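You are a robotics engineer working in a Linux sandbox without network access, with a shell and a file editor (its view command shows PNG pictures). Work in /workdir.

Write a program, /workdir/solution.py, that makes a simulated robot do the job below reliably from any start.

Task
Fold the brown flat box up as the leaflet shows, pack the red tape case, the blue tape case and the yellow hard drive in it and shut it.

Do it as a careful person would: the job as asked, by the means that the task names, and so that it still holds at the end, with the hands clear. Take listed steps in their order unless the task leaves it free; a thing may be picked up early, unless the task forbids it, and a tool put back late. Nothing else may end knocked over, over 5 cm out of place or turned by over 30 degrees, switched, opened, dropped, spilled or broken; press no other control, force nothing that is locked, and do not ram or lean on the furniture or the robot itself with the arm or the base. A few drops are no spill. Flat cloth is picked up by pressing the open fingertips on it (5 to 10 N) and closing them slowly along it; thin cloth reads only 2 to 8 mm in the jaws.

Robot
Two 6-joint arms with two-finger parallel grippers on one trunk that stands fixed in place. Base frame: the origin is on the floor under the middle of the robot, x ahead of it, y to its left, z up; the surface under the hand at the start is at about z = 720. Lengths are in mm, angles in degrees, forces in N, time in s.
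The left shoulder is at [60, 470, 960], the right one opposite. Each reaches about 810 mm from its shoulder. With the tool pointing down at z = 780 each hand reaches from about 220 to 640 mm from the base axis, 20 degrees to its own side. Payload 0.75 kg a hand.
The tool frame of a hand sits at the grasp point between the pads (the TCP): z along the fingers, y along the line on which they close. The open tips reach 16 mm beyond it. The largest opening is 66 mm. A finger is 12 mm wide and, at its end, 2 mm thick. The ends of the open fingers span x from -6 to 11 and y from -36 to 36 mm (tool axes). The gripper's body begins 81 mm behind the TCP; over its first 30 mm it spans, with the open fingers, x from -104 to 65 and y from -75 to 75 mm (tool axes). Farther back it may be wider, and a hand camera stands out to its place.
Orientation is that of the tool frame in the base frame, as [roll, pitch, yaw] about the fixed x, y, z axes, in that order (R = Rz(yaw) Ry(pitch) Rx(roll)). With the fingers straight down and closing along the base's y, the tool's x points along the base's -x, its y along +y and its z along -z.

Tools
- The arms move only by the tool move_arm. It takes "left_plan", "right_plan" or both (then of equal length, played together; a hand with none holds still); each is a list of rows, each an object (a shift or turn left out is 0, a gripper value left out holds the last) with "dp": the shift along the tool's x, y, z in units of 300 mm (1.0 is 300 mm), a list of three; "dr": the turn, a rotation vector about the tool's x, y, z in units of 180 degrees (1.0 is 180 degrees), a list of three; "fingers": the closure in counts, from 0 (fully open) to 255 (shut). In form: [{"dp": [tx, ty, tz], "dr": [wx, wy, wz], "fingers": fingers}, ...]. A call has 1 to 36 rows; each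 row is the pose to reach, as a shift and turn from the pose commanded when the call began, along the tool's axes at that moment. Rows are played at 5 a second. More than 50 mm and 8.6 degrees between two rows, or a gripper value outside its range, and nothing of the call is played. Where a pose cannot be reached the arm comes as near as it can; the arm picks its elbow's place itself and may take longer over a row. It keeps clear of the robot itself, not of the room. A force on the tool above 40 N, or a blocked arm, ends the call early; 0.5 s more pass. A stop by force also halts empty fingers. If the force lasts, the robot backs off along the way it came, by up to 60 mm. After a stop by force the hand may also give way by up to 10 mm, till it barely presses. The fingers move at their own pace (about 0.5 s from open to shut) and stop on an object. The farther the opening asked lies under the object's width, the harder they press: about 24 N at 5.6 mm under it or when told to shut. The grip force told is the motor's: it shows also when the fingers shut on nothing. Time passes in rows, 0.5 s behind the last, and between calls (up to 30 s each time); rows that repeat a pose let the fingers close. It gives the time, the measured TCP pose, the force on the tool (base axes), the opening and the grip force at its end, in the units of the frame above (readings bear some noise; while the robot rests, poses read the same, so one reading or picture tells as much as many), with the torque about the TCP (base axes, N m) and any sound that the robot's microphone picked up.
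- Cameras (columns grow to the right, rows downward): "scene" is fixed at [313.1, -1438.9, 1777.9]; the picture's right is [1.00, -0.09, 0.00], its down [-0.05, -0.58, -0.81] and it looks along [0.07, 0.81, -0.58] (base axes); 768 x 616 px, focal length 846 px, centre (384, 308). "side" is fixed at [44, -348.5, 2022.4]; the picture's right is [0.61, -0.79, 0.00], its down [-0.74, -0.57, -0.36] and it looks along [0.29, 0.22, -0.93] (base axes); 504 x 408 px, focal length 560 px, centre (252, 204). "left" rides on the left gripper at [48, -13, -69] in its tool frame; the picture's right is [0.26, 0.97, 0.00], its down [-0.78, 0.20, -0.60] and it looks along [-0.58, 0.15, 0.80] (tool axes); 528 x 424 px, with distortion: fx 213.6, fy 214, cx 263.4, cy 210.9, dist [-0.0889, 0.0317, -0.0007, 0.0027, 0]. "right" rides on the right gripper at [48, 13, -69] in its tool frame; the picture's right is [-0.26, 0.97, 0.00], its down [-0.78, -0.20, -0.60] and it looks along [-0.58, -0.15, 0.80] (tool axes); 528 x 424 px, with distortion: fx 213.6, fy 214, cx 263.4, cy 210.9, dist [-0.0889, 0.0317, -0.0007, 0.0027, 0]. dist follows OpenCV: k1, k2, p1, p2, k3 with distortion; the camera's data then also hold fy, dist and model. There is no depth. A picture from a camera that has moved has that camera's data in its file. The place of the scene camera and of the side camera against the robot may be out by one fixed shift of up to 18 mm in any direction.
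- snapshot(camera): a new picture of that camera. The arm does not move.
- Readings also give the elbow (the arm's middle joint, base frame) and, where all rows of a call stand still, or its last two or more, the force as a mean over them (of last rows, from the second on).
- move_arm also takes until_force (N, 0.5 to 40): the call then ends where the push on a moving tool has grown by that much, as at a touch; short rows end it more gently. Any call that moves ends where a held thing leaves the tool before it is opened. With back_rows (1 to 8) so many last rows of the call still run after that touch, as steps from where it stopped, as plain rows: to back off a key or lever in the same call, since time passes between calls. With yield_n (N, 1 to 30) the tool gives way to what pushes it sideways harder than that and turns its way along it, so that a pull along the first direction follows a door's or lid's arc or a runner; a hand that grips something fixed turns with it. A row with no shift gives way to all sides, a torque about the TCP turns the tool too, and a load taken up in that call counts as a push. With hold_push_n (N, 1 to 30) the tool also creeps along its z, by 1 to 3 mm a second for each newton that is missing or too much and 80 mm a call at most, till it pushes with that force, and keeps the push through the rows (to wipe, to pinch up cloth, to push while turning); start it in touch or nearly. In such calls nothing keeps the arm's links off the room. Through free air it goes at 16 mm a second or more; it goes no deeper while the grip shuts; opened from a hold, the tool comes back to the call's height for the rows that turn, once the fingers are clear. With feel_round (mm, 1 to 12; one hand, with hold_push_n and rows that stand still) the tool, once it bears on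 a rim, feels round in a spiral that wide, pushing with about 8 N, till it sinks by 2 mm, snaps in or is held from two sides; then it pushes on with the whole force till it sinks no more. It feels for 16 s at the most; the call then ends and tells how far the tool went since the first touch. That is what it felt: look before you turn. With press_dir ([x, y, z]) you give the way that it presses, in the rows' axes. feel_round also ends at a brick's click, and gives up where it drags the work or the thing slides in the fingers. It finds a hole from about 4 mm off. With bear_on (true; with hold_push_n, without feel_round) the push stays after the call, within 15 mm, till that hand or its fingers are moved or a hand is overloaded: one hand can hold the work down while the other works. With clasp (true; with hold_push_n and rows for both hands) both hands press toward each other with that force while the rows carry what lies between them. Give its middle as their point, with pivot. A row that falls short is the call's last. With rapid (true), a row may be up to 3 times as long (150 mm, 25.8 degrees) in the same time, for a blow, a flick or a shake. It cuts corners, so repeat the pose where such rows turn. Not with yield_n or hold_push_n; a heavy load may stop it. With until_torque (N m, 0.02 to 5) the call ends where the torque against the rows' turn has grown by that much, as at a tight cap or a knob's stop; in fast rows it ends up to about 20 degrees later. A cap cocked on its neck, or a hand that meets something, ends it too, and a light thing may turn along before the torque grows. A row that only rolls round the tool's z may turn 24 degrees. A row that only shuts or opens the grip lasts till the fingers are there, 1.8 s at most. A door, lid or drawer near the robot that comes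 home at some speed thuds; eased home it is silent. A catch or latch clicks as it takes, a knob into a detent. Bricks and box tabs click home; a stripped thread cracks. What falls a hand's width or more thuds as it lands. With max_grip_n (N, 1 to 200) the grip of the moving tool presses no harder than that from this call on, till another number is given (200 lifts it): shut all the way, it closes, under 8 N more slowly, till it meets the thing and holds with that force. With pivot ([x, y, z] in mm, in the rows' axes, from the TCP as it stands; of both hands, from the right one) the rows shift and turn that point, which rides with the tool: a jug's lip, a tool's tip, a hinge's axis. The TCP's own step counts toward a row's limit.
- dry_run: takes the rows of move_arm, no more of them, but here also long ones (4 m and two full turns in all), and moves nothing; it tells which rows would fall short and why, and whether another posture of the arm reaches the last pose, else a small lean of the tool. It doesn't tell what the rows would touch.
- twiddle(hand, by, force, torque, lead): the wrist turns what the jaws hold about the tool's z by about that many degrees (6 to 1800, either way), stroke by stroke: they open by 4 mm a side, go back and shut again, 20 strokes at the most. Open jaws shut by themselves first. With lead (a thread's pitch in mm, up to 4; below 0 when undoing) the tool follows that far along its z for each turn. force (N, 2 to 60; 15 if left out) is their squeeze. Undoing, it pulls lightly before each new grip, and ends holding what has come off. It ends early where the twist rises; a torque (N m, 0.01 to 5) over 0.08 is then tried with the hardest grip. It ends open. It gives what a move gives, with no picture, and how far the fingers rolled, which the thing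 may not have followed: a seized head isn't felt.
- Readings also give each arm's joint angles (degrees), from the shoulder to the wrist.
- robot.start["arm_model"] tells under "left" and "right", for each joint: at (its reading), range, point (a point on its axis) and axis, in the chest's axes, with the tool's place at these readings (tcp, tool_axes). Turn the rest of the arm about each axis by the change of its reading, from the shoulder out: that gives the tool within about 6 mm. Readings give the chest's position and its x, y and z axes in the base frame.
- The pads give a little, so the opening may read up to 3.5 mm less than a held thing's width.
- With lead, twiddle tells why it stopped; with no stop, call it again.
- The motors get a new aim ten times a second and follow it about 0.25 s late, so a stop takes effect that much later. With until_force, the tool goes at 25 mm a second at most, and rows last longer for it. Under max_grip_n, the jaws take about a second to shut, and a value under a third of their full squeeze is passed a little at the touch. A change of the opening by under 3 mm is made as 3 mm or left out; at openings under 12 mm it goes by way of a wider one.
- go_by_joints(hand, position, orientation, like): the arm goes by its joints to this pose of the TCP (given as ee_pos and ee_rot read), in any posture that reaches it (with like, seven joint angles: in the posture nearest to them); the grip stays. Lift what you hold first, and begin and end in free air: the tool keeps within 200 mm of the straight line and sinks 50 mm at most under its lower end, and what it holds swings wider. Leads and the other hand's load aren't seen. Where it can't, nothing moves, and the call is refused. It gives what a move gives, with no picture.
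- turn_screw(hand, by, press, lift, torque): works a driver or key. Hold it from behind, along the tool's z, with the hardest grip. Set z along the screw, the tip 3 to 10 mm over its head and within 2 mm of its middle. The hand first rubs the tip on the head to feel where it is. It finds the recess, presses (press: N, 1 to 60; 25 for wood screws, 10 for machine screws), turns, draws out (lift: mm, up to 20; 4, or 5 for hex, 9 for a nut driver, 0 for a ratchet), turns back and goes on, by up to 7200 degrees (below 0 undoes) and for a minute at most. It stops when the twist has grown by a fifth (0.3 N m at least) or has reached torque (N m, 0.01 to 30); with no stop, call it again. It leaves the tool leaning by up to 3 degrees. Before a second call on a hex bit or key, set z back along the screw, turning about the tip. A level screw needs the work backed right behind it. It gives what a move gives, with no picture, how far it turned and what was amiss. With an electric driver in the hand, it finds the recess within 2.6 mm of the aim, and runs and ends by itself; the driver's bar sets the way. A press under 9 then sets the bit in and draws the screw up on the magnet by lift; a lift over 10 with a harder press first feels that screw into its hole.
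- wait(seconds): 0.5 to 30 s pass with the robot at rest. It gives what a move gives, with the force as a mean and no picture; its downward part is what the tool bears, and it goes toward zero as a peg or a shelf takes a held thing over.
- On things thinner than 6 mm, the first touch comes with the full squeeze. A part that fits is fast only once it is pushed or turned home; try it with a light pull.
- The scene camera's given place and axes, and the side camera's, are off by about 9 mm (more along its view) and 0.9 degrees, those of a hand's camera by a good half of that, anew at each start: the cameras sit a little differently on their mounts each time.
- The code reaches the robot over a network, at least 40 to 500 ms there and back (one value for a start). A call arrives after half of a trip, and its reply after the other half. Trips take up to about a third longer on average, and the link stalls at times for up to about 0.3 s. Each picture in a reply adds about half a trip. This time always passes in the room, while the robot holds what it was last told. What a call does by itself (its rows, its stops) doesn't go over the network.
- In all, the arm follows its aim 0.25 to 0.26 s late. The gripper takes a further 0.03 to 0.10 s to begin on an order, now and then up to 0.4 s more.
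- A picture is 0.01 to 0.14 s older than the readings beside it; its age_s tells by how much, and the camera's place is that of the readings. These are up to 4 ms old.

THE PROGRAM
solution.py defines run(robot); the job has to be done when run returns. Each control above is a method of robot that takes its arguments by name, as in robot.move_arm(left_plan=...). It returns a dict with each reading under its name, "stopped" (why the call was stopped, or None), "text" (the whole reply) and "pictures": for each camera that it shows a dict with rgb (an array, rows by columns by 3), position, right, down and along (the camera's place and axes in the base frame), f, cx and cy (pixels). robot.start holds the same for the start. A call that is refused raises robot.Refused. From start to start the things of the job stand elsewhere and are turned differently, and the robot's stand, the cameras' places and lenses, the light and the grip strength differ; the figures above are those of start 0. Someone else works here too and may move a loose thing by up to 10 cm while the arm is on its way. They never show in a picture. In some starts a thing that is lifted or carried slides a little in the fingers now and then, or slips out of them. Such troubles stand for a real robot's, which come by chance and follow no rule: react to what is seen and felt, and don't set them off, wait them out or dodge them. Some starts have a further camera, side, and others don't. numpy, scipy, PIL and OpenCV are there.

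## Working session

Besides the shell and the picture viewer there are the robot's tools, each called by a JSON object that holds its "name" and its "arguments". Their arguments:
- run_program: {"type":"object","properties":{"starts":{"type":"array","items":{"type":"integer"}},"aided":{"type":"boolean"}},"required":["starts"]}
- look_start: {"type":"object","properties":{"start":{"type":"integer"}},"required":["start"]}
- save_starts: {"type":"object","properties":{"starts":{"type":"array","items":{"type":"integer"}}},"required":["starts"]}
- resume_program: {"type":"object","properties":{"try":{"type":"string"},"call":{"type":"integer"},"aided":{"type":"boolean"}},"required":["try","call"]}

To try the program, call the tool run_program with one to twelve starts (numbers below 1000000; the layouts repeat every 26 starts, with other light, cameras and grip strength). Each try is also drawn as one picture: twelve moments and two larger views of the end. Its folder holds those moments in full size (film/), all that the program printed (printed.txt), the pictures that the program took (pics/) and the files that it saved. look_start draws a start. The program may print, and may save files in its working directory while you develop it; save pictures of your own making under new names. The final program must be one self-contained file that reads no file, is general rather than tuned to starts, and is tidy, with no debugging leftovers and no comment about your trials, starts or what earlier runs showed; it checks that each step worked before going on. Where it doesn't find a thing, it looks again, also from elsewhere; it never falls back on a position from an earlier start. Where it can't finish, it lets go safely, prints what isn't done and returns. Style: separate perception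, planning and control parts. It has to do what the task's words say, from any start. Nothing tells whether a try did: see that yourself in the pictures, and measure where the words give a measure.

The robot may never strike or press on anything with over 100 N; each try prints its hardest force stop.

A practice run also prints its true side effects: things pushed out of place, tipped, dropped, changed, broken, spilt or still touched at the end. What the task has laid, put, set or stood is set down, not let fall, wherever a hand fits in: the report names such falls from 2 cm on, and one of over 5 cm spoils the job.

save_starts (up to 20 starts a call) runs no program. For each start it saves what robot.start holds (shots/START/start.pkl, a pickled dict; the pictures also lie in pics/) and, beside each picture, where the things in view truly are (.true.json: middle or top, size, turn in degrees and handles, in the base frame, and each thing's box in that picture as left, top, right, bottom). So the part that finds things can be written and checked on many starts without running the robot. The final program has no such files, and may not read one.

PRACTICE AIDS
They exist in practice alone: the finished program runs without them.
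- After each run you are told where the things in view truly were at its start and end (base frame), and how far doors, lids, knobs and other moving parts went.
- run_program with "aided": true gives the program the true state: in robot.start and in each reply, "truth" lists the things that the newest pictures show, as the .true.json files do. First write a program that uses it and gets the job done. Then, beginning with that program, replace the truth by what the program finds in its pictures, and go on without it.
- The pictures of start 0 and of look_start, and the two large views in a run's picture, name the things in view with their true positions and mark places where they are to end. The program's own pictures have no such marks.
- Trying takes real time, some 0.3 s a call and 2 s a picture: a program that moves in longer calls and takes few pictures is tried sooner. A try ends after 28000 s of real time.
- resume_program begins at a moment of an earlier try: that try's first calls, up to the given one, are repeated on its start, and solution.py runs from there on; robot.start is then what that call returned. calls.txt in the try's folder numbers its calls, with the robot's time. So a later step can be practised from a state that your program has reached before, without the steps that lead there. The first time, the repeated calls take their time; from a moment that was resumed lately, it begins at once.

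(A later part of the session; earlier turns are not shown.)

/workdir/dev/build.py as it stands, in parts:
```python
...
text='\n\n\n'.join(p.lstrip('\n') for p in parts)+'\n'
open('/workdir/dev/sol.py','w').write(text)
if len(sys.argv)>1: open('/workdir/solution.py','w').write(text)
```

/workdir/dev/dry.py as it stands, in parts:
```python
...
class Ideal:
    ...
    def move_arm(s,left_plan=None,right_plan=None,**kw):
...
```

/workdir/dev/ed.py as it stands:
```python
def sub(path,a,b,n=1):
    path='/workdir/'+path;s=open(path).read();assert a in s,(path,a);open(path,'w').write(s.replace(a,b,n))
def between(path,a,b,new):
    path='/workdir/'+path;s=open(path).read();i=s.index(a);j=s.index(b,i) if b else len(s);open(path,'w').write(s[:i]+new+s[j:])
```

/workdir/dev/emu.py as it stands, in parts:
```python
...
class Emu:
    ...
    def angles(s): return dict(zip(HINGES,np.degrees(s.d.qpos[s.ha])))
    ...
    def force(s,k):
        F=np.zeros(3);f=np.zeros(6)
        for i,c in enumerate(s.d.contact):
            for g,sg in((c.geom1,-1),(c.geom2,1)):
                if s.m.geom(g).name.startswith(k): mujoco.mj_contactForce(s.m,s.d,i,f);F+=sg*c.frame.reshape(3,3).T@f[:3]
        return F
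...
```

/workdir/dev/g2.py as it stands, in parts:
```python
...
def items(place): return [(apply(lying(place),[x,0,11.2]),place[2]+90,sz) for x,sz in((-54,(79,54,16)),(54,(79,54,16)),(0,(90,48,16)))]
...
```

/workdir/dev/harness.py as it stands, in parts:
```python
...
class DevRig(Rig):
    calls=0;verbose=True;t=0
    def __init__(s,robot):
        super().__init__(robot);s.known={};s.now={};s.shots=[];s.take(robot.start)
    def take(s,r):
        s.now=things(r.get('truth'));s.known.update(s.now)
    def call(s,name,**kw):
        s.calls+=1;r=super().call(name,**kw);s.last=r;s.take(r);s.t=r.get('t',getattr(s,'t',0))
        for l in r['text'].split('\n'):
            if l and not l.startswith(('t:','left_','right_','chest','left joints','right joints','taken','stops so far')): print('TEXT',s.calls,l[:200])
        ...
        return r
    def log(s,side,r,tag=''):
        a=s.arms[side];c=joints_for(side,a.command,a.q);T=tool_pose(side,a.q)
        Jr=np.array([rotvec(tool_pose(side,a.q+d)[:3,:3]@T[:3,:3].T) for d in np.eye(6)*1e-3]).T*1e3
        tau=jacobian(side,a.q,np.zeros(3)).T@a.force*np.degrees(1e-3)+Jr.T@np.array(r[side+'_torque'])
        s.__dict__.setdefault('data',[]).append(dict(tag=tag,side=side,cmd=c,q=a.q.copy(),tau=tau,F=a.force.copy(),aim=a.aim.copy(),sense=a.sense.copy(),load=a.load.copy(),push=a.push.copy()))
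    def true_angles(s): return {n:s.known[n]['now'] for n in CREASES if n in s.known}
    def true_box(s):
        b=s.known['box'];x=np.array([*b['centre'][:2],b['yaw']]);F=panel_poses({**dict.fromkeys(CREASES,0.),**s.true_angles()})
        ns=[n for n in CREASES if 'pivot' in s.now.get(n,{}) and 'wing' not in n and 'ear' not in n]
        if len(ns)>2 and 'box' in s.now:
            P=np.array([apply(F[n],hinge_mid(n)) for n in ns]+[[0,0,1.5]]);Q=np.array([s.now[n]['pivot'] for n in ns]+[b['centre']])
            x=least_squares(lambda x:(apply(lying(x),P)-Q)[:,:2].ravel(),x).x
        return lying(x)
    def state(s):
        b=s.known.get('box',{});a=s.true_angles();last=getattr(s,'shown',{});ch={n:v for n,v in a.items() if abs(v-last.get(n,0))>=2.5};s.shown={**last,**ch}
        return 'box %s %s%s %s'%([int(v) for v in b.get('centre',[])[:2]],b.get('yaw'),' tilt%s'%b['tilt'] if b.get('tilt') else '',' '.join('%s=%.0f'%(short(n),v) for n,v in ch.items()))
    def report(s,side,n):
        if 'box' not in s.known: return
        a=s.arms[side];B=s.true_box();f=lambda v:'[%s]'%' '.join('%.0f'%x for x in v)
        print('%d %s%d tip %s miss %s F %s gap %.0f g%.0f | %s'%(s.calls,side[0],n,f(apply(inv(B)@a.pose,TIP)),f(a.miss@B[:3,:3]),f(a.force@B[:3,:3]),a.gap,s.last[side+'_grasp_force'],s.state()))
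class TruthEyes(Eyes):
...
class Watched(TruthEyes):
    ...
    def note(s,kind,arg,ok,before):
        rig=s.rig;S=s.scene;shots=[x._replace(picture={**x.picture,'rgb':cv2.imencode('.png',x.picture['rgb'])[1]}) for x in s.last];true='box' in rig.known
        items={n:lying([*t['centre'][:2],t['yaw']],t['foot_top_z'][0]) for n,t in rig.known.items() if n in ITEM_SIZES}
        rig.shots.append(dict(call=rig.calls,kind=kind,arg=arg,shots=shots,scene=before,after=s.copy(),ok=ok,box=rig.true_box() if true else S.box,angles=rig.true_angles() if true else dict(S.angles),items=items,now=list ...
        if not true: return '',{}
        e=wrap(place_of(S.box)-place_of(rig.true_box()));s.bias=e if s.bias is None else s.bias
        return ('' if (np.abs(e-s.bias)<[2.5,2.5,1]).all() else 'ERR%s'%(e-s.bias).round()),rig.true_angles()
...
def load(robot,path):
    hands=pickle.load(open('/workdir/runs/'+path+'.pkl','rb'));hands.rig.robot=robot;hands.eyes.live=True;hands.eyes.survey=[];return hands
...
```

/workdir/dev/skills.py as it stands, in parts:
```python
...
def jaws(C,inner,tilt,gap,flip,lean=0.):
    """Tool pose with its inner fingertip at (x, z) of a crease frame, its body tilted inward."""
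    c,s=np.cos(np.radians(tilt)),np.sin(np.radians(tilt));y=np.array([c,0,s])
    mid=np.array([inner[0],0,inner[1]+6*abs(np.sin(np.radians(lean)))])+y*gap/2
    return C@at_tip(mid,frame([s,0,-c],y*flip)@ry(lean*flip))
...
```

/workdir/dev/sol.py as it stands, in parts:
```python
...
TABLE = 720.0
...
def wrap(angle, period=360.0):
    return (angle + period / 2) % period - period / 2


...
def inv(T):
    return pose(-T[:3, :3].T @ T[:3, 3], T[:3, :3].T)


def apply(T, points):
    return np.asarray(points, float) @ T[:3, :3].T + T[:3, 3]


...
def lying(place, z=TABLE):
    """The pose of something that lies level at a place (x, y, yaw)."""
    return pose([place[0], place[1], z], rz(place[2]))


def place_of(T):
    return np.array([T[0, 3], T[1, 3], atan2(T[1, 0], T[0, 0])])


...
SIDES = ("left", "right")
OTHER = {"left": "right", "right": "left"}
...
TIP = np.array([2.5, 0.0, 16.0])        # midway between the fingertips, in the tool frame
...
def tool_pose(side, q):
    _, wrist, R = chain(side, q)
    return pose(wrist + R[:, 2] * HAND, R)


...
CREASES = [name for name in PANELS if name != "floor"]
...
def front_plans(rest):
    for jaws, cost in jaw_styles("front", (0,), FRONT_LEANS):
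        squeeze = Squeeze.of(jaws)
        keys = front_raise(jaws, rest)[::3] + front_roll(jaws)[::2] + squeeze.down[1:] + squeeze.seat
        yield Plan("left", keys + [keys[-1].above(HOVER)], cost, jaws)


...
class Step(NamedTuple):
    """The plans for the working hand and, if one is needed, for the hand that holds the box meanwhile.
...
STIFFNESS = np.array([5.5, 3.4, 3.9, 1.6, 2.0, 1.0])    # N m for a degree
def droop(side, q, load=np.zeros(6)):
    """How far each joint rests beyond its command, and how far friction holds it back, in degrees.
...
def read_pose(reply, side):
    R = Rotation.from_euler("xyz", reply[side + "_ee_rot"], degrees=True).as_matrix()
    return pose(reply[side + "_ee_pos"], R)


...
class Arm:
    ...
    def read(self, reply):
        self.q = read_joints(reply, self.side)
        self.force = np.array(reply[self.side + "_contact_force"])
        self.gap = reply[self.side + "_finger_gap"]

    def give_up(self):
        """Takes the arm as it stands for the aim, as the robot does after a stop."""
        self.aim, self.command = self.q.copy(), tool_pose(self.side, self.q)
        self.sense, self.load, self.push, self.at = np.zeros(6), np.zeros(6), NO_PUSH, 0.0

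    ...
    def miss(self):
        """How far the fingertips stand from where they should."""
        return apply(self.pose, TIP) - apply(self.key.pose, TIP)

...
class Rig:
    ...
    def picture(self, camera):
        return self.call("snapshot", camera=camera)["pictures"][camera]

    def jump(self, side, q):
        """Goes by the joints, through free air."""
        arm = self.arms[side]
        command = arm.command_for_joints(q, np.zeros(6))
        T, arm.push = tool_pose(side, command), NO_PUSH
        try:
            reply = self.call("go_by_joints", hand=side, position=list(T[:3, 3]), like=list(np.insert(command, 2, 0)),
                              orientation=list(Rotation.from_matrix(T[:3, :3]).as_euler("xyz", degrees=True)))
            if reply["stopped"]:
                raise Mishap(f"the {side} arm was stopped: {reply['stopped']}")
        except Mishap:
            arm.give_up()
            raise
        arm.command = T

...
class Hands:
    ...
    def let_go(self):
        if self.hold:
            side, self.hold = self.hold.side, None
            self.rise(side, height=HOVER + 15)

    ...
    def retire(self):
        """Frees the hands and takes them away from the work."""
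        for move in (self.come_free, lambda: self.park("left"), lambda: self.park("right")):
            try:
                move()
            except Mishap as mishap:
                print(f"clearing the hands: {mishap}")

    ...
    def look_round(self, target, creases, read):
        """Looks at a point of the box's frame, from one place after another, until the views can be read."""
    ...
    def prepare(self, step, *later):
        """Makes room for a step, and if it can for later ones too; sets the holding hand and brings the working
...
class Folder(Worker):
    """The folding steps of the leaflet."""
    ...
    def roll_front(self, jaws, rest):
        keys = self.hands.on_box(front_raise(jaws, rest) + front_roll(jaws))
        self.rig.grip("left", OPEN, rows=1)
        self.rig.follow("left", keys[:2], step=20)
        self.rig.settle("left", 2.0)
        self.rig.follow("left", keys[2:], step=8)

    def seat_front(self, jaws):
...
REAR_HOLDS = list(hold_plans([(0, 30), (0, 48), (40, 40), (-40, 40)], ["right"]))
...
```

```bash
cd /workdir
cat >> dev/harness.py <<'E'
def revive(robot,run,state='s0',worked=(),fast=()):
    """resume at any call of an aided run: calibration from its pickle, scene from the truth"""
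    hands=load(robot,run+'/'+state);rig,S=hands.rig,hands.scene;rig.calls=0;rig.take(robot.start);hands.hold=None;rig.heard=''
    r=robot.move_arm(**{s+'_plan':[{'dp':[0,0,-d/300]} for d in (10,25,45)] for s in SIDES if apply(read_pose(robot.start,s),TIP)[2]<TABLE+60} or {'left_plan':[{}]})
    for s,a in rig.arms.items(): a.read(r);a.give_up();a.wanted_gap=a.gap;rig.jump(s,a.joints)
    for n in hands.eyes.fixed: rig.picture(n)
    S.box=lying(place_of(rig.true_box())+(hands.eyes.bias if hands.eyes.bias is not None else 0));S.angles.update(rig.true_angles());hands.eyes.last_angles=np.array([S.angles[n] for n in CREASES])
    S.worked|={n for n in CREASES if abs(S.angles[n])>3};S.fast|=set(fast);print('revived',rig.state());return hands
E
python3 - <<'E'
import sys;sys.path.insert(0,'/workdir/dev')
from ed import *
sub('dev/harness.py','''    def log(s,side,r,tag=''):''','''    chunk=0
    def play(s,rows,**o):
        if not s.chunk or all(apply(r.command,TIP)[2]>TABLE+s.verbose+30 for r in rows[-1].values()): return super().play(rows,**o)
        for i in range(0,len(rows),s.chunk): super().play(rows[i:i+s.chunk],**o)
    def log(s,side,r,tag=''):''')
sub('dev/harness.py','''        a=s.arms[side];B=s.true_box();f=lambda v:'[%s]'%' '.join('%.0f'%x for x in v)
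        print('%d %s%d tip %s miss %s F %s gap %.0f g%.0f | %s'%(s.calls,side[0],n,f(apply(inv(B)@a.pose,TIP)),f(a.miss@B[:3,:3]),f(a.force@B[:3,:3]),a.gap,s.last[side+'_grasp_force'],s.state()))''',
'''        a=s.arms[side];B=s.true_box();f=lambda v:'[%s]'%' '.join('%d'%round(x) for x in v);o=s.arms[OTHER[side]]
        if s.bias is not None: B=lying(place_of(B)+s.bias)
        tips=apply(inv(B)@a.pose,TIP+np.outer([-1,1],[0,a.gap/2,0]));tips=tips[np.argsort(tips[:,1])]
        print('%d %s%d %s F%s g%.0f/%.0f%s %s'%(s.calls,side[0],n,f(tips[0])+f(tips[1]) if a.gap>2 else f(tips[0]),f(a.force@B[:3,:3]),a.gap,s.last[side+'_grasp_force'],
              ' o%sF%s'%(f(apply(inv(B)@o.pose,TIP)),f(o.force@B[:3,:3])) if s.other and apply(o.pose,TIP)[2]<TABLE+50 else '',s.state()))''')
sub('dev/harness.py','calls=0;verbose=True;t=0','calls=0;verbose=True;t=0;bias=None;other=False')
sub('dev/harness.py','s.bias=e if s.bias is None else s.bias','s.bias=rig.bias=e if s.bias is None else s.bias')
sub('dev/harness.py',"S.fast|=set(fast);","S.fast|=set(fast);rig.bias=hands.eyes.bias;")
sub('dev/harness.py','''        return 'box %s %s%s %s'%([int(v) for v in b.get('centre',[])[:2]],b.get('yaw'),' tilt%s'%b['tilt'] if b.get('tilt') else '',' '.join(''','''        p=place_of(s.true_box()).round().astype(int);moved=np.abs(wrap(p-getattr(s,'shown_at',p+9))).max()>=2;s.shown_at=p if moved else s.shown_at
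        return '%s%s%s'%('B%d,%d,%d '%tuple(p) if moved else '','tilt%s '%b['tilt'] if b.get('tilt') else '',' '.join(''')
E
grep -a -n "fr=" runs/061_start22/printed.txt | cut -c1-60 | head -3; grep -a -n "fr=" runs/061_start13/printed.txt | cut -c1-60 | head -2
cat > solution.py <<'E'
import sys; sys.path.insert(0,'/workdir/dev')
from harness import *
@guard
def run(robot):
    hands=revive(robot,'061_start22','s2');F=Folder(hands);rig=hands.rig
    rest=F.angles['front'];plan=hands.prepare(Step(list(front_plans(rest)), REAR_HOLDS));jaws=plan.style;print('lean',jaws.flip,jaws.lean)
    rig.verbose=80;rig.chunk=4;rig.other=True
    F.roll_front(jaws,rest);F.seat_front(jaws)
E
```

```text
26:381 t562 *fr=29 *to=59 rs=76 ls=88(76)   
28:404 t596 *fr=49 *to=113 rs=84(90) rfe=71(87) lfe=69(84)  
29:421 t621 *fr=31 *to=109 rfe=82   box [ 371. -152. -175.]
27:381 t556 *fr=24 *to=64(59) ls=94(82)   
29:404 t590 *fr=55(33) *to=64(74)   
```

{"name": "resume_program", "arguments": {"try": "061_start22", "call": 381, "aided": true}}

```text
start 22: the program ran to its end; ended at 601 s after 35 calls; force stops 0; side effects: masters is still touched; picture: runs/062_start22/film.png
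truly, at the start (base frame, mm): brown flat box middle [468.0, -128.0, 721.0], turned -173.0 degrees; red tape case middle [394.0, 308.0, 740.0], turned 24.0 degrees; brown flat box inside top [468.0, -130.0, 723.0], turned -173.0 degrees; blue tape case middle [428.0, 230.0, 740.0], turned 24.0 degrees; yellow hard drive middle [462.0, 152.0, 740.0], turned 24.0 degrees; brown flat box right side middle [345.0, -144.0, 721.0], turned to 0.0 degrees (shut 90.0, open 0.0); brown flat box right front ear middle [333.0, -44.0, 721.0], turned to -0.0 degrees (shut 90.0, open 0.0); small work board middle [428.0, 230.0, 726.0], turned 24.0 degrees; brown flat box right back ear middle [358.0, -240.0, 721.0], turned to 0.0 degrees (shut 90.0, open 0.0); brown flat box front wall middle [455.0, -31.0, 721.0], turned to -0.0 degrees (shut 90.0, open 0.0); brown flat box wall top middle [452.0, -6.0, 721.0], turned to -0.0 degrees (shut 90.0, open 0.0); brown flat box inner wall middle [449.0, 18.0, 721.0], turned to 0.0 degrees (shut 90.0, open 0.0); brown flat box back wall middle [480.0, -226.0, 721.0], turned to -0.0 degrees (shut 90.0, open 0.0); brown flat box right lid wing middle [380.0, -335.0, 721.0], turned to 0.0 degrees (shut 90.0, open 0.0); brown flat box lid middle [492.0, -318.0, 721.0], turned to 0.0 degrees (shut 90.0, open 0.0); brown flat box left side middle [590.0, -113.0, 721.0], turned to 0.0 degrees (shut 90.0, open 0.0)
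truly, at the end (base frame, mm): brown flat box middle [352.0, -95.0, 721.0], turned -179.0 degrees; red tape case middle [394.0, 308.0, 740.0], turned 24.0 degrees; brown flat box inside top [352.0, -97.0, 723.0], turned -179.0 degrees; blue tape case middle [428.0, 230.0, 740.0], turned 24.0 degrees; yellow hard drive middle [462.0, 152.0, 740.0], turned 24.0 degrees; brown flat box wall top middle [351.0, -22.0, 765.0], turned to 80.3 degrees (shut 90.0, open 0.0); brown flat box back wall middle [354.0, -193.0, 722.0], turned to 0.2 degrees (shut 90.0, open 0.0); brown flat box inner wall middle [351.0, -25.0, 745.0], turned to 98.7 degrees (shut 90.0, open 0.0); brown flat box front wall middle [351.0, -18.0, 743.0], turned to 89.4 degrees (shut 90.0, open 0.0); brown flat box left back ear middle [432.0, -174.0, 743.0], turned to 72.2 degrees (shut 90.0, open 0.0); brown flat box right back ear middle [276.0, -176.0, 743.0], turned to 75.5 degrees (shut 90.0, open 0.0); brown flat box left front ear middle [425.0, -20.0, 743.0], turned to 89.5 degrees (shut 90.0, open 0.0); brown flat box right front ear middle [276.0, -23.0, 743.0], turned to 89.6 degrees (shut 90.0, open 0.0); brown flat box left side middle [454.0, -93.0, 743.0], turned to 90.0 degrees (shut 90.0, open 0.0); brown flat box right side middle [251.0, -97.0, 743.0], turned to 90.3 degrees (shut 90.0, open 0.0); brown flat box lid middle [356.0, -286.0, 722.0], turned to -0.2 degrees (shut 90.0, open 0.0)
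truly, parts that move: brown flat box right side turns from 90 (shut) to 0 (open) degrees: 0 at the start, 0 to 159.1 on the way, 90.3 at the end; brown flat box right front ear turns from 90 (shut) to 0 (open) degrees: -0 at the start, -73.5 to 127.5 on the way, 89.6 at the end; brown flat box right back ear turns from 90 (shut) to 0 (open) degrees: 0 at the start, -73.5 to 136.3 on the way, 75.5 at the end; brown flat box front wall turns from 90 (shut) to 0 (open) degrees: -0 at the start, -0.7 to 90.6 on the way, 89.4 at the end; brown flat box wall top turns from 90 (shut) to 0 (open) degrees: -0 at the start, -0 to 121.4 on the way, 80.3 at the end; brown flat box inner wall turns from 90 (shut) to 0 (open) degrees: 0 at the start, -1.6 to 109.2 on the way, 98.7 at the end; brown flat box back wall turns from 90 (shut) to 0 (open) degrees: -0 at the start, -0.4 to 1.5 on the way, 0.2 at the end; brown flat box right lid wing turns from 90 (shut) to 0 (open) degrees: 0 at the start, 0 to 0.1 on the way, 0.1 at the end
```

```bash
cd /workdir; r=$(ls runs | tail -1); echo $r; grep -v '^ *$' runs/$r/printed.txt | cut -c1-170 | sed 's/ *$//'
```

```text
062_start22
revived B353,-94,-178 fr=27 to=58 rs=79 rfe=70 rbe=76 ls=76 lfe=69 lbe=72
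lean 1 0
17 l4 [0 -133 30][1 -78 67] F[2 -3 3] g66/0 o[-2 49 5]F[-3 -5 16]
18 l4 [-1 -113 15][-1 -58 52] F[3 -4 2] g66/0 o[-2 49 5]F[-3 -5 16]
19 l4 [-2 -92 30][-2 -44 75] F[-1 -3 -1] g66/0 o[-2 49 5]F[-1 -2 18] fr=64 rs=76 rfe=81 ls=73 lfe=80
20 l4 [-2 -78 23][-2 -43 68] F[-1 -5 4] g58/1 o[-2 49 5]F[-1 -1 20] fr=90 rs=80 rfe=100 ls=76 lfe=104
21 l4 [0 -80 17][0 -45 39] F[2 -4 5] g42/0 o[-2 49 5]F[-1 -1 18] to=97 in=5 rs=90 rfe=90 ls=90 lfe=90
22 l4 [1 -78 16][1 -51 22] F[2 -5 10] g28/2 o[-2 49 5]F[-1 -3 18] in=42
23 l1 [3 -80 11][2 -53 15] F[1 -2 6] g28/2 o[-2 49 5]F[-2 -1 19] in=52
24 l4 [3 -81 3][3 -46 3] F[2 -1 4] g34/0 o[-2 49 5]F[-2 -2 18] in=48
25 l4 [2 -80 3][2 -43 3] F[6 -9 8] g37/0 o[-2 49 5]F[-2 -1 17] in=44
26 l4 [3 -79 5][3 -61 5] F[-3 15 0] g18/21 o[-2 49 6]F[-1 -4 15] B351,-94,-178 to=79 in=88
27 l4 [3 -78 4][3 -70 4] F[-3 18 1] g8/29 o[-2 49 5]F[-2 -7 13] to=71 in=109
28 l4 [3 -78 4][3 -70 3] F[7 -6 19] g8/30 o[-2 49 5]F[-2 -6 12] to=75 in=106
29 l1 [3 -78 4][3 -70 3] F[5 -7 19] g8/30 o[-2 49 5]F[-2 -5 15]
30 l3 [2 -79 3][2 -70 3] F[4 -4 18] g9/15 o[-2 49 5]F[-3 -4 15] to=80 in=101
TEXT 31 heard: click, click
31 l2 [3 -79 7][3 -70 7] F[5 -11 -4] g9/14 o[-2 49 6]F[2 2 24] tilt1
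32 l2 [0 -84 11][0 -54 10] F[-1 4 -2] g30/0 o[-2 49 5]F[-2 -1 20]
33 l4 [3 -89 19][3 -59 18] F[0 -1 -2] g30/0 o[-2 49 5]F[-2 -2 18]
34 l3 [2 -87 64][2 -57 62] F[-1 0 -2] g30/0 o[-2 49 5]F[-1 -1 18]
```

```bash
cd /workdir; sed -i 's/rig.chunk=4/rig.chunk=0/' solution.py; sed -n 376,406p runs/061_start22/calls.txt | awk '{printf "%s:%s:%s ",$1,$2,substr($4,1,4)}'
```

```text
376:559.2:move 377:560.4:move 378:561.6:move 379:562.0:snap 380:562.2:snap 381:562.4:snap 382:564.6:go_b 383:567.4:go_b 384:567.5:snap 385:567.7:snap 386:567.9:snap 387:569.0:move 388:570.4:move 389:576.1:move 390:576.9:move 391:579.1:move 392:581.3:move 393:583.1:move 394:584.9:move 395:586.7:move 396:588.5:move 397:590.1:move 398:591.4:move 399:592.4:move 400:593.6:move 401:595.6:move 402:596.0:snap 403:596.1:snap 404:596.3:snap 405:600.4:go_b 406:600.5:snap 
```

{"name": "resume_program", "arguments": {"try": "061_start22", "call": 381, "aided": true}}

```text
start 22: the program ran to its end; ended at 602 s after 30 calls; force stops 0; side effects: masters is still touched; picture: runs/063_start22/film.png
truly, at the start (base frame, mm): brown flat box middle [468.0, -128.0, 721.0], turned -173.0 degrees; red tape case middle [394.0, 308.0, 740.0], turned 24.0 degrees; brown flat box inside top [468.0, -130.0, 723.0], turned -173.0 degrees; blue tape case middle [428.0, 230.0, 740.0], turned 24.0 degrees; yellow hard drive middle [462.0, 152.0, 740.0], turned 24.0 degrees; brown flat box right side middle [345.0, -144.0, 721.0], turned to 0.0 degrees (shut 90.0, open 0.0); brown flat box right front ear middle [333.0, -44.0, 721.0], turned to -0.0 degrees (shut 90.0, open 0.0); small work board middle [428.0, 230.0, 726.0], turned 24.0 degrees; brown flat box right back ear middle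 [358.0, -240.0, 721.0], turned to 0.0 degrees (shut 90.0, open 0.0); brown flat box front wall middle [455.0, -31.0, 721.0], turned to -0.0 degrees (shut 90.0, open 0.0); brown flat box wall top middle [452.0, -6.0, 721.0], turned to -0.0 degrees (shut 90.0, open 0.0); brown flat box inner wall middle [449.0, 18.0, 721.0], turned to 0.0 degrees (shut 90.0, open 0.0); brown flat box back wall middle [480.0, -226.0, 721.0], turned to -0.0 degrees (shut 90.0, open 0.0); brown flat box right lid wing middle [380.0, -335.0, 721.0], turned to 0.0 degrees (shut 90.0, open 0.0); brown flat box lid middle [492.0, -318.0, 721.0], turned to 0.0 degrees (shut 90.0, open 0.0); brown flat box left side middle [590.0, -113.0, 721.0], turned to 0.0 degrees (shut 90.0, open 0.0)
truly, at the end (base frame, mm): brown flat box middle [361.0, -96.0, 722.0], turned -177.0 degrees; red tape case middle [394.0, 308.0, 740.0], turned 24.0 degrees; brown flat box inside top [361.0, -98.0, 723.0], turned -177.0 degrees; blue tape case middle [428.0, 230.0, 740.0], turned 24.0 degrees; yellow hard drive middle [462.0, 152.0, 740.0], turned 24.0 degrees; brown flat box back wall middle [366.0, -194.0, 722.0], turned to -0.0 degrees (shut 90.0, open 0.0); brown flat box wall top middle [357.0, -22.0, 765.0], turned to 80.8 degrees (shut 90.0, open 0.0); brown flat box inner wall middle [357.0, -26.0, 745.0], turned to 98.1 degrees (shut 90.0, open 0.0); brown flat box front wall middle [357.0, -19.0, 743.0], turned to 89.4 degrees (shut 90.0, open 0.0); brown flat box right back ear middle [288.0, -179.0, 743.0], turned to 75.3 degrees (shut 90.0, open 0.0); brown flat box left back ear middle [444.0, -172.0, 743.0], turned to 72.0 degrees (shut 90.0, open 0.0); brown flat box right front ear middle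 [283.0, -27.0, 743.0], turned to 89.5 degrees (shut 90.0, open 0.0); brown flat box left front ear middle [431.0, -18.0, 743.0], turned to 89.5 degrees (shut 90.0, open 0.0); brown flat box right side middle [260.0, -102.0, 743.0], turned to 90.2 degrees (shut 90.0, open 0.0); brown flat box left side middle [462.0, -90.0, 743.0], turned to 89.7 degrees (shut 90.0, open 0.0); brown flat box lid middle [371.0, -287.0, 722.0], turned to 0.0 degrees (shut 90.0, open 0.0)
truly, parts that move: brown flat box right side turns from 90 (shut) to 0 (open) degrees: 0 at the start, 0 to 90.4 on the way, 90.2 at the end; brown flat box right front ear turns from 90 (shut) to 0 (open) degrees: -0 at the start, -0 to 90 on the way, 89.5 at the end; brown flat box right back ear turns from 90 (shut) to 0 (open) degrees: 0 at the start, 0 to 75.6 on the way, 75.3 at the end; brown flat box front wall turns from 90 (shut) to 0 (open) degrees: -0 at the start, -0 to 90.6 on the way, 89.4 at the end; brown flat box wall top turns from 90 (shut) to 0 (open) degrees: -0 at the start, -0 to 98.5 on the way, 80.8 at the end; brown flat box inner wall turns from 90 (shut) to 0 (open) degrees: 0 at the start, 0 to 110.2 on the way, 98.1 at the end; brown flat box back wall turns from 90 (shut) to 0 (open) degrees: -0 at the start, -0 to 2.4 on the way, -0 at the end; brown flat box right lid wing turns from 90 (shut) to 0 (open) degrees: 0 at the start, 0 to 0.1 on the way, 0.1 at the end
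```

```bash
cd /workdir; r=$(ls runs | tail -1); echo $r; grep -v '^ *$' runs/$r/printed.txt | cut -c1-170 | sed 's/ *$//'
```

```text
063_start22
revived B353,-94,-178 fr=27 to=58 rs=79 rfe=70 rbe=76 ls=76 lfe=69 lbe=72
lean 1 0
17 l4 [1 -132 29][1 -78 66] F[2 -3 3] g66/0 o[-3 49 5]F[-3 -4 16]
TEXT 18 stopped in row 21 (left hand): the held thing left the tool; the commanded pose is now the measured one
18 l21 [2 -78 11][2 -53 14] F[-1 3 3] g26/2 o[-3 49 6]F[1 2 5] fr=90 to=98 in=53 rs=90 rfe=90 ls=90 lfe=90
19 l1 [2 -78 13][2 -53 16] F[1 -2 0] g26/2 o[-3 49 6]F[1 0 2]
20 l8 [1 -79 13][1 -42 13] F[3 -8 4] g37/5 o[2 45 6]F[1 1 0] B356,-98,-178 fr=88 in=40
21 l8 [1 -78 18][1 -57 18] F[-1 4 1] g21/32 o[6 57 7]F[0 0 -1] B359,-85,-178 tilt2 to=96 in=62
22 l6 [1 -79 16][1 -58 15] F[4 -9 7] g21/31 o[8 60 7]F[0 -1 -1] B361,-82,-177 tilt1
23 l6 [1 -79 16][1 -61 15] F[4 -7 5] g18/32 o[8 58 7]F[-1 -1 0] B361,-84,-178 to=84 in=80
24 l6 [1 -78 15][1 -68 14] F[4 -8 8] g10/29 o[8 56 6]F[-1 -1 0] B361,-87,-177 fr=91 to=68 in=110
25 l5 [1 -78 15][1 -70 14] F[3 -11 20] g8/30 o[9 52 6]F[0 0 1] B362,-91,-177
TEXT 26 heard: click, click
26 l3 [1 -78 13][1 -69 13] F[-1 -6 16] g9/12 o[9 51 6]F[0 0 0] to=80 in=100
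27 l2 [1 -78 16][1 -69 16] F[-4 0 -5] g9/12 o[7 47 6]F[2 4 8] B361,-96,-177 tilt1
28 l2 [4 -80 25][5 -50 25] F[-1 2 -1] g30/0 o[7 47 6]F[0 0 0]
29 l7 [5 -83 79][6 -53 78] F[1 0 -2] g30/0 o[7 47 6]F[0 0 0]
```

```bash
cd /workdir; sed -n 1,75p src/20_arms.py | grep -n -A12 "^def jacobian"; cat > solution.py <<'E'
import sys; sys.path.insert(0,'/workdir/dev')
from harness import *
@guard
def run(robot):
    hands=revive(robot,'061_start22','s2');F=Folder(hands);rig=hands.rig
    call=rig.call;pend=[]
    def logged(name,**kw):
        if pend:
            for side in SIDES: rig.log(side,pend[-1],(rig.calls,pend[-1].get('stopped')))
            pend.clear()
        r=call(name,**kw)
        if name!='snapshot': pend.append(r)
        if r.get('stopped'): print(r['text'][:900])
        return r
    rig.call=logged
    rest=F.angles['front'];plan=hands.prepare(Step(list(front_plans(rest)), REAR_HOLDS));jaws=plan.style
    F.roll_front(jaws,rest);F.seat_front(jaws);hands.let_go()
    for k in range(3): hands.look_round(np.array([0,100*k-100,0]),(),lambda v:True)
    hands.retire()
    pickle.dump(rig.data,open('data.pkl','wb'))
E
```

```text
59:def jacobian(side, q, point):
60-    """How far a point of the tool moves for a degree of each joint."""
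61-    here = apply(tool_pose(side, q), point)
62-    return np.array([apply(tool_pose(side, q + step), point) - here for step in np.eye(6) * 1e-3]).T * 1e3
63-
64-
65-def tips_at(point, R):
66-    """The tool pose that has the middle between its fingertips at this point."""
67-    return pose(np.asarray(point, float) - R @ TIP, R)
68-
69-
70-def finger_outline(back):
71-    """Extent of a finger so far behind its tip: from and to along x, inner and outer face along y."""
```

{"name": "resume_program", "arguments": {"try": "061_start22", "call": 381, "aided": true}}

```text
start 22: the program ran to its end; ended at 617 s after 49 calls; force stops 0; side effects: none; picture: runs/064_start22/film.png
truly, at the start (base frame, mm): brown flat box middle [468.0, -128.0, 721.0], turned -173.0 degrees; red tape case middle [394.0, 308.0, 740.0], turned 24.0 degrees; brown flat box inside top [468.0, -130.0, 723.0], turned -173.0 degrees; blue tape case middle [428.0, 230.0, 740.0], turned 24.0 degrees; yellow hard drive middle [462.0, 152.0, 740.0], turned 24.0 degrees; brown flat box right side middle [345.0, -144.0, 721.0], turned to 0.0 degrees (shut 90.0, open 0.0); brown flat box right front ear middle [333.0, -44.0, 721.0], turned to -0.0 degrees (shut 90.0, open 0.0); small work board middle [428.0, 230.0, 726.0], turned 24.0 degrees; brown flat box right back ear middle [358.0, -240.0, 721.0], turned to 0.0 degrees (shut 90.0, open 0.0); brown flat box front wall middle [455.0, -31.0, 721.0], turned to -0.0 degrees (shut 90.0, open 0.0); brown flat box wall top middle [452.0, -6.0, 721.0], turned to -0.0 degrees (shut 90.0, open 0.0); brown flat box inner wall middle [449.0, 18.0, 721.0], turned to 0.0 degrees (shut 90.0, open 0.0); brown flat box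 back wall middle [480.0, -226.0, 721.0], turned to -0.0 degrees (shut 90.0, open 0.0); brown flat box right lid wing middle [380.0, -335.0, 721.0], turned to 0.0 degrees (shut 90.0, open 0.0); brown flat box lid middle [492.0, -318.0, 721.0], turned to 0.0 degrees (shut 90.0, open 0.0); brown flat box left side middle [590.0, -113.0, 721.0], turned to 0.0 degrees (shut 90.0, open 0.0)
truly, at the end (base frame, mm): brown flat box middle [357.0, -96.0, 722.0], turned -177.0 degrees; red tape case middle [394.0, 308.0, 740.0], turned 24.0 degrees; brown flat box inside top [357.0, -98.0, 723.0], turned -177.0 degrees; blue tape case middle [428.0, 230.0, 740.0], turned 24.0 degrees; yellow hard drive middle [462.0, 152.0, 740.0], turned 24.0 degrees; brown flat box lid flap middle [370.0, -376.0, 722.0], turned to 0.0 degrees (shut 90.0, open 0.0); brown flat box right lid wing middle [253.0, -295.0, 722.0], turned to 0.2 degrees (shut 90.0, open 0.0); brown flat box lid middle [366.0, -287.0, 721.0], turned to 0.0 degrees (shut 90.0, open 0.0); brown flat box right back ear middle [283.0, -179.0, 743.0], turned to 75.4 degrees (shut 90.0, open 0.0); red synthesiser plug middle [491.0, -464.0, 727.0], turned -90.0 degrees; small work board middle [428.0, 230.0, 726.0], turned 24.0 degrees; brown flat box left lid wing middle [479.0, -284.0, 722.0], turned to 0.1 degrees (shut 90.0, open 0.0); brown flat box back wall middle [362.0, -194.0, 722.0], turned to -0.0 degrees (shut 90.0, open 0.0); red synthesiser plug middle [491.0, -506.0, 727.0], turned -90.0 degrees; blue synthesiser plug middle [491.0, -548.0, 727.0], turned -90.0 degrees; brown flat box left back ear middle [439.0, -173.0, 743.0], turned to 72.0 degrees (shut 90.0, open 0.0)
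truly, parts that move: brown flat box right side turns from 90 (shut) to 0 (open) degrees: 0 at the start, 0 to 90.3 on the way, 90.1 at the end; brown flat box right front ear turns from 90 (shut) to 0 (open) degrees: -0 at the start, -0 to 90 on the way, 89.5 at the end; brown flat box right back ear turns from 90 (shut) to 0 (open) degrees: 0 at the start, 0 to 75.6 on the way, 75.4 at the end; brown flat box front wall turns from 90 (shut) to 0 (open) degrees: -0 at the start, -0 to 90.6 on the way, 89.4 at the end; brown flat box wall top turns from 90 (shut) to 0 (open) degrees: -0 at the start, -0 to 98.2 on the way, 81.2 at the end; brown flat box inner wall turns from 90 (shut) to 0 (open) degrees: 0 at the start, 0 to 110 on the way, 97.7 at the end; brown flat box back wall turns from 90 (shut) to 0 (open) degrees: -0 at the start, -0 to 2.8 on the way, -0 at the end; brown flat box right lid wing turns from 90 (shut) to 0 (open) degrees: 0 at the start, 0 to 0.2 on the way, 0.2 at the end
```

```bash
cd /workdir/dev; r=$(ls ../runs | tail -1); grep -v '^ *$' ../runs/$r/printed.txt | grep -a -v "^left_\|^right_\|chest" | cut -c1-200 | head -12; cat > t17.py <<E
from harness import *
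np.set_printoptions(precision=2,suppress=True,linewidth=200)
D=pickle.load(open('/workdir/runs/$r/data.pkl','rb'))
for side in SIDES:
  for d in D:
    if d['side']!=side: continue
    c=d['q']-droop(side,d['q'])[0]-d['tau']/STIFFNESS
    print(side[0],d['tag'][0],'S' if d['tag'][1] else ' ',(d['cmd']-c),(apply(tool_pose(side,d['cmd']),TIP)-apply(tool_pose(side,c),TIP)).round().astype(int))
E
python3 t17.py | sed 's/  */ /g' | awk '/^l/ || NR%2==0'
```

```text
revived B353,-94,-178 fr=27 to=58 rs=79 rfe=70 rbe=76 ls=76 lfe=69 lbe=72
TEXT 18 stopped in row 21 (left hand): the held thing left the tool; the commanded pose is now the measured one
t: 583.1
left joints allow a turn about the tool's z of: [230.0, -110.0]
stopped in row 21 (left hand): the held thing left the tool; the commanded pose is now the measured one
TEXT 26 heard: click, click
l 5 [-0.21 -0.72 0.49 0.25 -0.45 -0.33] [-1 0 1]
l 6 [-0.17 -0.61 0.26 0.33 -0.43 -0.21] [0 0 1]
l 10 [-0.14 -0.57 0.22 0.23 -0.5 -0.18] [1 0 1]
l 11 [-0.14 -0.51 0.28 0.22 -0.37 -0.21] [0 0 1]
l 12 [ 0.1 1.12 -0.22 0.65 0.09 -0.46] [-2 -1 -8]
l 16 [ 0.04 0.88 -0.22 -0.54 0.21 0.75] [-1 1 -7]
l 17 [ 0.31 1. -0.48 -1.04 -0.09 1.01] [-2 0 -8]
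l 18 S [0.15 1.48 0.41 0.15 0.03 0. ] [ -6 6 -17]
l 19 [ 0.11 1.67 -0.06 0.13 0.51 -0.24] [ -6 6 -17]
l 20 [-0.03 2.67 -0.03 0.12 0.84 0.12] [ -7 12 -28]
l 21 [-0.13 0.55 -0.85 -0.12 -0.39 0.33] [ 4 -3 -1]
l 22 [ 0.24 2.7 -0.38 -0.2 1.17 0.5 ] [ -8 10 -25]
l 23 [ 0.14 2.62 -0.07 -0.13 1. 0.3 ] [ -8 11 -26]
l 24 [ 0.04 2.36 -0.05 0.1 0.95 0.04] [ -7 10 -23]
l 25 [ 0.37 2.27 -1.12 0.2 1.34 0.12] [ -8 5 -17]
l 26 [ 0.28 0.9 -1.08 0.18 -0.05 -0.02] [-2 -4 -4]
l 27 [-0.02 0.17 0.51 0.19 -0.65 -0.01] [-1 0 -4]
l 28 [-0. 0.06 -0.44 0.48 -0.65 -0.18] [ 1 -5 2]
l 29 [ 0.1 0.39 0.12 0.34 0.39 -0.12] [-3 1 -5]
l 30 [ 0.05 0.21 0.44 0.27 0.01 -0.14] [-3 2 -5]
l 31 [-0.08 0.32 0.11 0.08 0.08 -0.13] [ 0 2 -4]
l 32 [ 0.08 -1.51 0.48 0.17 -1.15 0.19] [ 1 -4 12]
l 33 [ 0.13 -1.05 -0.04 0.02 -0.69 0.27] [ 1 -4 10]
l 37 [-0.23 -1.17 0.17 0.56 -1.14 -0.59] [ 4 -3 13]
l 42 [-0.31 -0.45 0.23 -0.01 -0.02 -0.25] [-1 2 1]
l 43 [-0.16 -0.36 0.04 0.11 -0.09 -0.24] [0 0 1]
l 44 [-0.16 -0.39 0.08 0.03 -0.07 -0.19] [0 1 1]
r 5 [ 0.1 0.21 0.07 -0.06 0.02 0.13] [-2 0 -2]
r 10 [-0.09 0.86 0.18 0.13 -0.1 -0.16] [-3 -3 -7]
r 12 [ 0.03 -0.19 -0.15 -0.2 0.19 0.18] [1 1 2]
r 17 [-0.03 -0.17 -0.1 -0.02 0.25 0.02] [1 1 2]
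r 19 [-0.01 2.1 1.13 -0.4 -0.73 -0.35] [-13 -11 -21]
r 21 [-0.04 2.49 1.27 -0.73 -1.01 -0.01] [-15 -14 -25]
r 23 [-0.02 2.29 1.04 -0.61 -0.87 -0.14] [-13 -12 -22]
r 25 [ 0.03 2.19 1.18 -0.64 -0.85 -0.05] [-14 -12 -22]
r 27 [ 0.02 1.47 1.24 -0.52 -0.75 -0.18] [-12 -10 -17]
r 29 [ 0.19 2.23 1.27 -0.55 -0.9 -0.11] [-16 -12 -23]
r 31 [-0.21 -0.64 0.23 -0.14 -0.19 -0.15] [ 0 -2 2]
r 33 [-0.08 -0.55 0.09 -0.06 -0.23 -0.06] [ 0 -1 2]
r 42 [-0.2 -0.33 0.17 0. -0.16 -0.14] [ 0 -1 1]
r 44 [ 0.01 1.21 0.22 0.32 0.5 -0.13] [-4 -3 -9]
```

```bash
cd /workdir; cat > solution.py <<'E'
import sys; sys.path.insert(0,'/workdir/dev')
from harness import *
@guard
def run(robot):
    hands=revive(robot,'061_start22','s2');F=Folder(hands);rig=hands.rig
    rest=F.angles['front'];plan=hands.prepare(Step(list(front_plans(rest)), REAR_HOLDS));jaws=plan.style
    rig.verbose=80;rig.other=True
    held=rig.arms['right'].command
    F.roll_front(jaws,rest)
    for side,T in (('right',held),('left',rig.arms['left'].command)):
        a=rig.arms[side];t=rig.t
        try:
            r=rig.call('go_by_joints',hand=side,position=list(T[:3,3]),like=list(np.insert(a.q,2,0)),orientation=list(Rotation.from_matrix(T[:3,:3]).as_euler('xyz',degrees=True)))
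            print('took',rig.t-t,r['stopped']);rig.report(side,0)
        except Mishap as m: print(m)
    print(robot.dry_run(left_plan=[{'dp':[0,0,0]},{'dp':[0,0,3]}])['text'][:700])
    F.seat_front(jaws)
E
```

```text
(no output)
```

{"name": "resume_program", "arguments": {"try": "061_start22", "call": 381, "aided": true}}

```text
start 22: the program ran to its end; ended at 604 s after 34 calls; force stops 0; side effects: masters is still touched; masters front is still touched; masters inner is still touched; picture: runs/065_start22/film.png
truly, at the start (base frame, mm): brown flat box middle [468.0, -128.0, 721.0], turned -173.0 degrees; red tape case middle [394.0, 308.0, 740.0], turned 24.0 degrees; brown flat box inside top [468.0, -130.0, 723.0], turned -173.0 degrees; blue tape case middle [428.0, 230.0, 740.0], turned 24.0 degrees; yellow hard drive middle [462.0, 152.0, 740.0], turned 24.0 degrees; brown flat box right side middle [345.0, -144.0, 721.0], turned to 0.0 degrees (shut 90.0, open 0.0); brown flat box right front ear middle [333.0, -44.0, 721.0], turned to -0.0 degrees (shut 90.0, open 0.0); small work board middle [428.0, 230.0, 726.0], turned 24.0 degrees; brown flat box right back ear middle [358.0, -240.0, 721.0], turned to 0.0 degrees (shut 90.0, open 0.0); brown flat box front wall middle [455.0, -31.0, 721.0], turned to -0.0 degrees (shut 90.0, open 0.0); brown flat box wall top middle [452.0, -6.0, 721.0], turned to -0.0 degrees (shut 90.0, open 0.0); brown flat box inner wall middle [449.0, 18.0, 721.0], turned to 0.0 degrees (shut 90.0, open 0.0); brown flat box back wall middle [480.0, -226.0, 721.0], turned to -0.0 degrees (shut 90.0, open 0.0); brown flat box right lid wing middle [380.0, -335.0, 721.0], turned to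 0.0 degrees (shut 90.0, open 0.0); brown flat box lid middle [492.0, -318.0, 721.0], turned to 0.0 degrees (shut 90.0, open 0.0); brown flat box left side middle [590.0, -113.0, 721.0], turned to 0.0 degrees (shut 90.0, open 0.0)
truly, at the end (base frame, mm): brown flat box middle [345.0, -83.0, 735.0], turned -177.0 degrees; red tape case middle [394.0, 308.0, 740.0], turned 24.0 degrees; brown flat box inside top [345.0, -85.0, 736.0], turned -177.0 degrees; blue tape case middle [428.0, 230.0, 740.0], turned 24.0 degrees; yellow hard drive middle [462.0, 152.0, 740.0], turned 24.0 degrees; brown flat box inner wall middle [341.0, -27.0, 784.0], turned to 93.2 degrees (shut 90.0, open 0.0); brown flat box front wall middle [340.0, -7.0, 770.0], turned to 77.4 degrees (shut 90.0, open 0.0); brown flat box wall top middle [340.0, -8.0, 794.0], turned to 35.5 degrees (shut 90.0, open 0.0); brown flat box back wall middle [350.0, -180.0, 721.0], turned to 10.2 degrees (shut 90.0, open 0.0); brown flat box left front ear middle [415.0, -10.0, 769.0], turned to 88.7 degrees (shut 90.0, open 0.0); brown flat box right front ear middle [266.0, -19.0, 769.0], turned to 88.9 degrees (shut 90.0, open 0.0); brown flat box left back ear middle [428.0, -161.0, 742.0], turned to 72.2 degrees (shut 90.0, open 0.0); brown flat box right back ear middle [272.0, -169.0, 742.0], turned to 75.6 degrees (shut 90.0, open 0.0); brown flat box left side middle [446.0, -81.0, 756.0], turned to 89.3 degrees (shut 90.0, open 0.0); brown flat box right side middle [244.0, -93.0, 756.0], turned to 90.2 degrees (shut 90.0, open 0.0); brown flat box lid middle [356.0, -273.0, 722.0], turned to -0.0 degrees (shut 90.0, open 0.0)
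truly, parts that move: brown flat box right side turns from 90 (shut) to 0 (open) degrees: 0 at the start, 0 to 90.4 on the way, 90.2 at the end; brown flat box right front ear turns from 90 (shut) to 0 (open) degrees: -0 at the start, -0 to 90 on the way, 88.9 at the end; brown flat box right back ear turns from 90 (shut) to 0 (open) degrees: 0 at the start, 0 to 75.6 on the way, 75.6 at the end; brown flat box front wall turns from 90 (shut) to 0 (open) degrees: -0 at the start, -0 to 90.6 on the way, 77.4 at the end; brown flat box wall top turns from 90 (shut) to 0 (open) degrees: -0 at the start, -0 to 98.5 on the way, 35.5 at the end; brown flat box inner wall turns from 90 (shut) to 0 (open) degrees: 0 at the start, 0 to 99.1 on the way, 93.2 at the end; brown flat box back wall turns from 90 (shut) to 0 (open) degrees: -0 at the start, -0 to 10.2 on the way, 10.2 at the end; brown flat box right lid wing turns from 90 (shut) to 0 (open) degrees: 0 at the start, 0 to 0.1 on the way, 0.1 at the end
```

```bash
cd /workdir; r=$(ls runs | tail -1); echo $r; grep -v '^ *$' runs/$r/printed.txt | cut -c1-260 | sed 's/ *$//'
```

```text
065_start22
revived B353,-94,-178 fr=27 to=58 rs=79 rfe=70 rbe=76 ls=76 lfe=69 lbe=72
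17 l4 [0 -133 30][0 -78 67] F[1 -3 2] g66/0 o[-2 49 5]F[-4 -4 16]
TEXT 18 stopped in row 21 (left hand): the held thing left the tool; the commanded pose is now the measured one
18 l21 [2 -79 11][2 -51 15] F[-2 6 3] g28/2 o[-2 49 6]F[2 2 4] fr=91 to=98 in=50 rs=90 rfe=90 ls=90 lfe=90
19 l1 [2 -79 12][2 -51 15] F[1 -2 2] g28/2 o[-3 51 6]F[0 0 1] B351,-93,-178
took 0.8000000000000682 None
20 r0 [-3 51 5] F[-4 -4 12] g0/24 o[2 -65 14]F[2 -3 1]
took 0.7999999999999545 None
21 l0 [2 -78 12][2 -51 15] F[2 -3 8] g28/2 o[-2 51 5]F[-2 -4 14]
left hand would fall short: row 2 (row 2: joint 2 at its end (1 is at the shoulder); short by 808.0 mm and 0.0 degrees; no clear posture reaches the last pose from here)
22 l8 [1 -79 3][2 -42 3] F[8 -12 11] g36/0 o[-3 51 5]F[-2 -2 16] fr=88 in=39
23 l8 [1 -79 4][1 -48 4] F[-4 19 -3] g31/28 o[-3 53 6]F[0 -7 11] B347,-86,-178 to=72 in=71
24 l6 [1 -79 6][2 -50 4] F[7 -3 7] g29/33 o[-2 56 5]F[0 -8 14] B346,-84,-178 tilt1 to=63 in=84
25 l6 [1 -79 5][1 -52 4] F[7 -4 8] g28/33 o[-2 56 5]F[0 -6 15] to=56 in=92
26 l6 [2 -79 5][2 -52 3] F[6 -3 7] g27/32 o[-2 56 5]F[0 -6 16] to=53 in=97
27 l6 [1 -79 5][1 -53 3] F[7 -4 7] g26/33 o[-2 56 5]F[0 -6 16]
28 l5 [1 -79 4][1 -53 2] F[7 -13 21] g26/33 o[-3 56 5]F[1 -4 18] B348,-85,-179
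29 l3 [1 -79 4][1 -53 2] F[8 -12 20] g26/15 o[-3 56 5]F[0 -4 18]
30 l2 [1 -79 5][1 -53 3] F[-1 -1 0] g26/15 o[-3 56 5]F[2 0 22]
31 l2 [0 -81 7][0 -48 5] F[1 0 -1] g33/25 o[-3 56 5]F[1 -1 21] fr=84 to=32
32 l7 [0 -81 34][0 -47 31] F[-6 19 -17] g34/22 o[-3 53 8]F[2 -8 24] B345,-85,-177 tilt10 fr=77 to=36 in=93 ba=10
```

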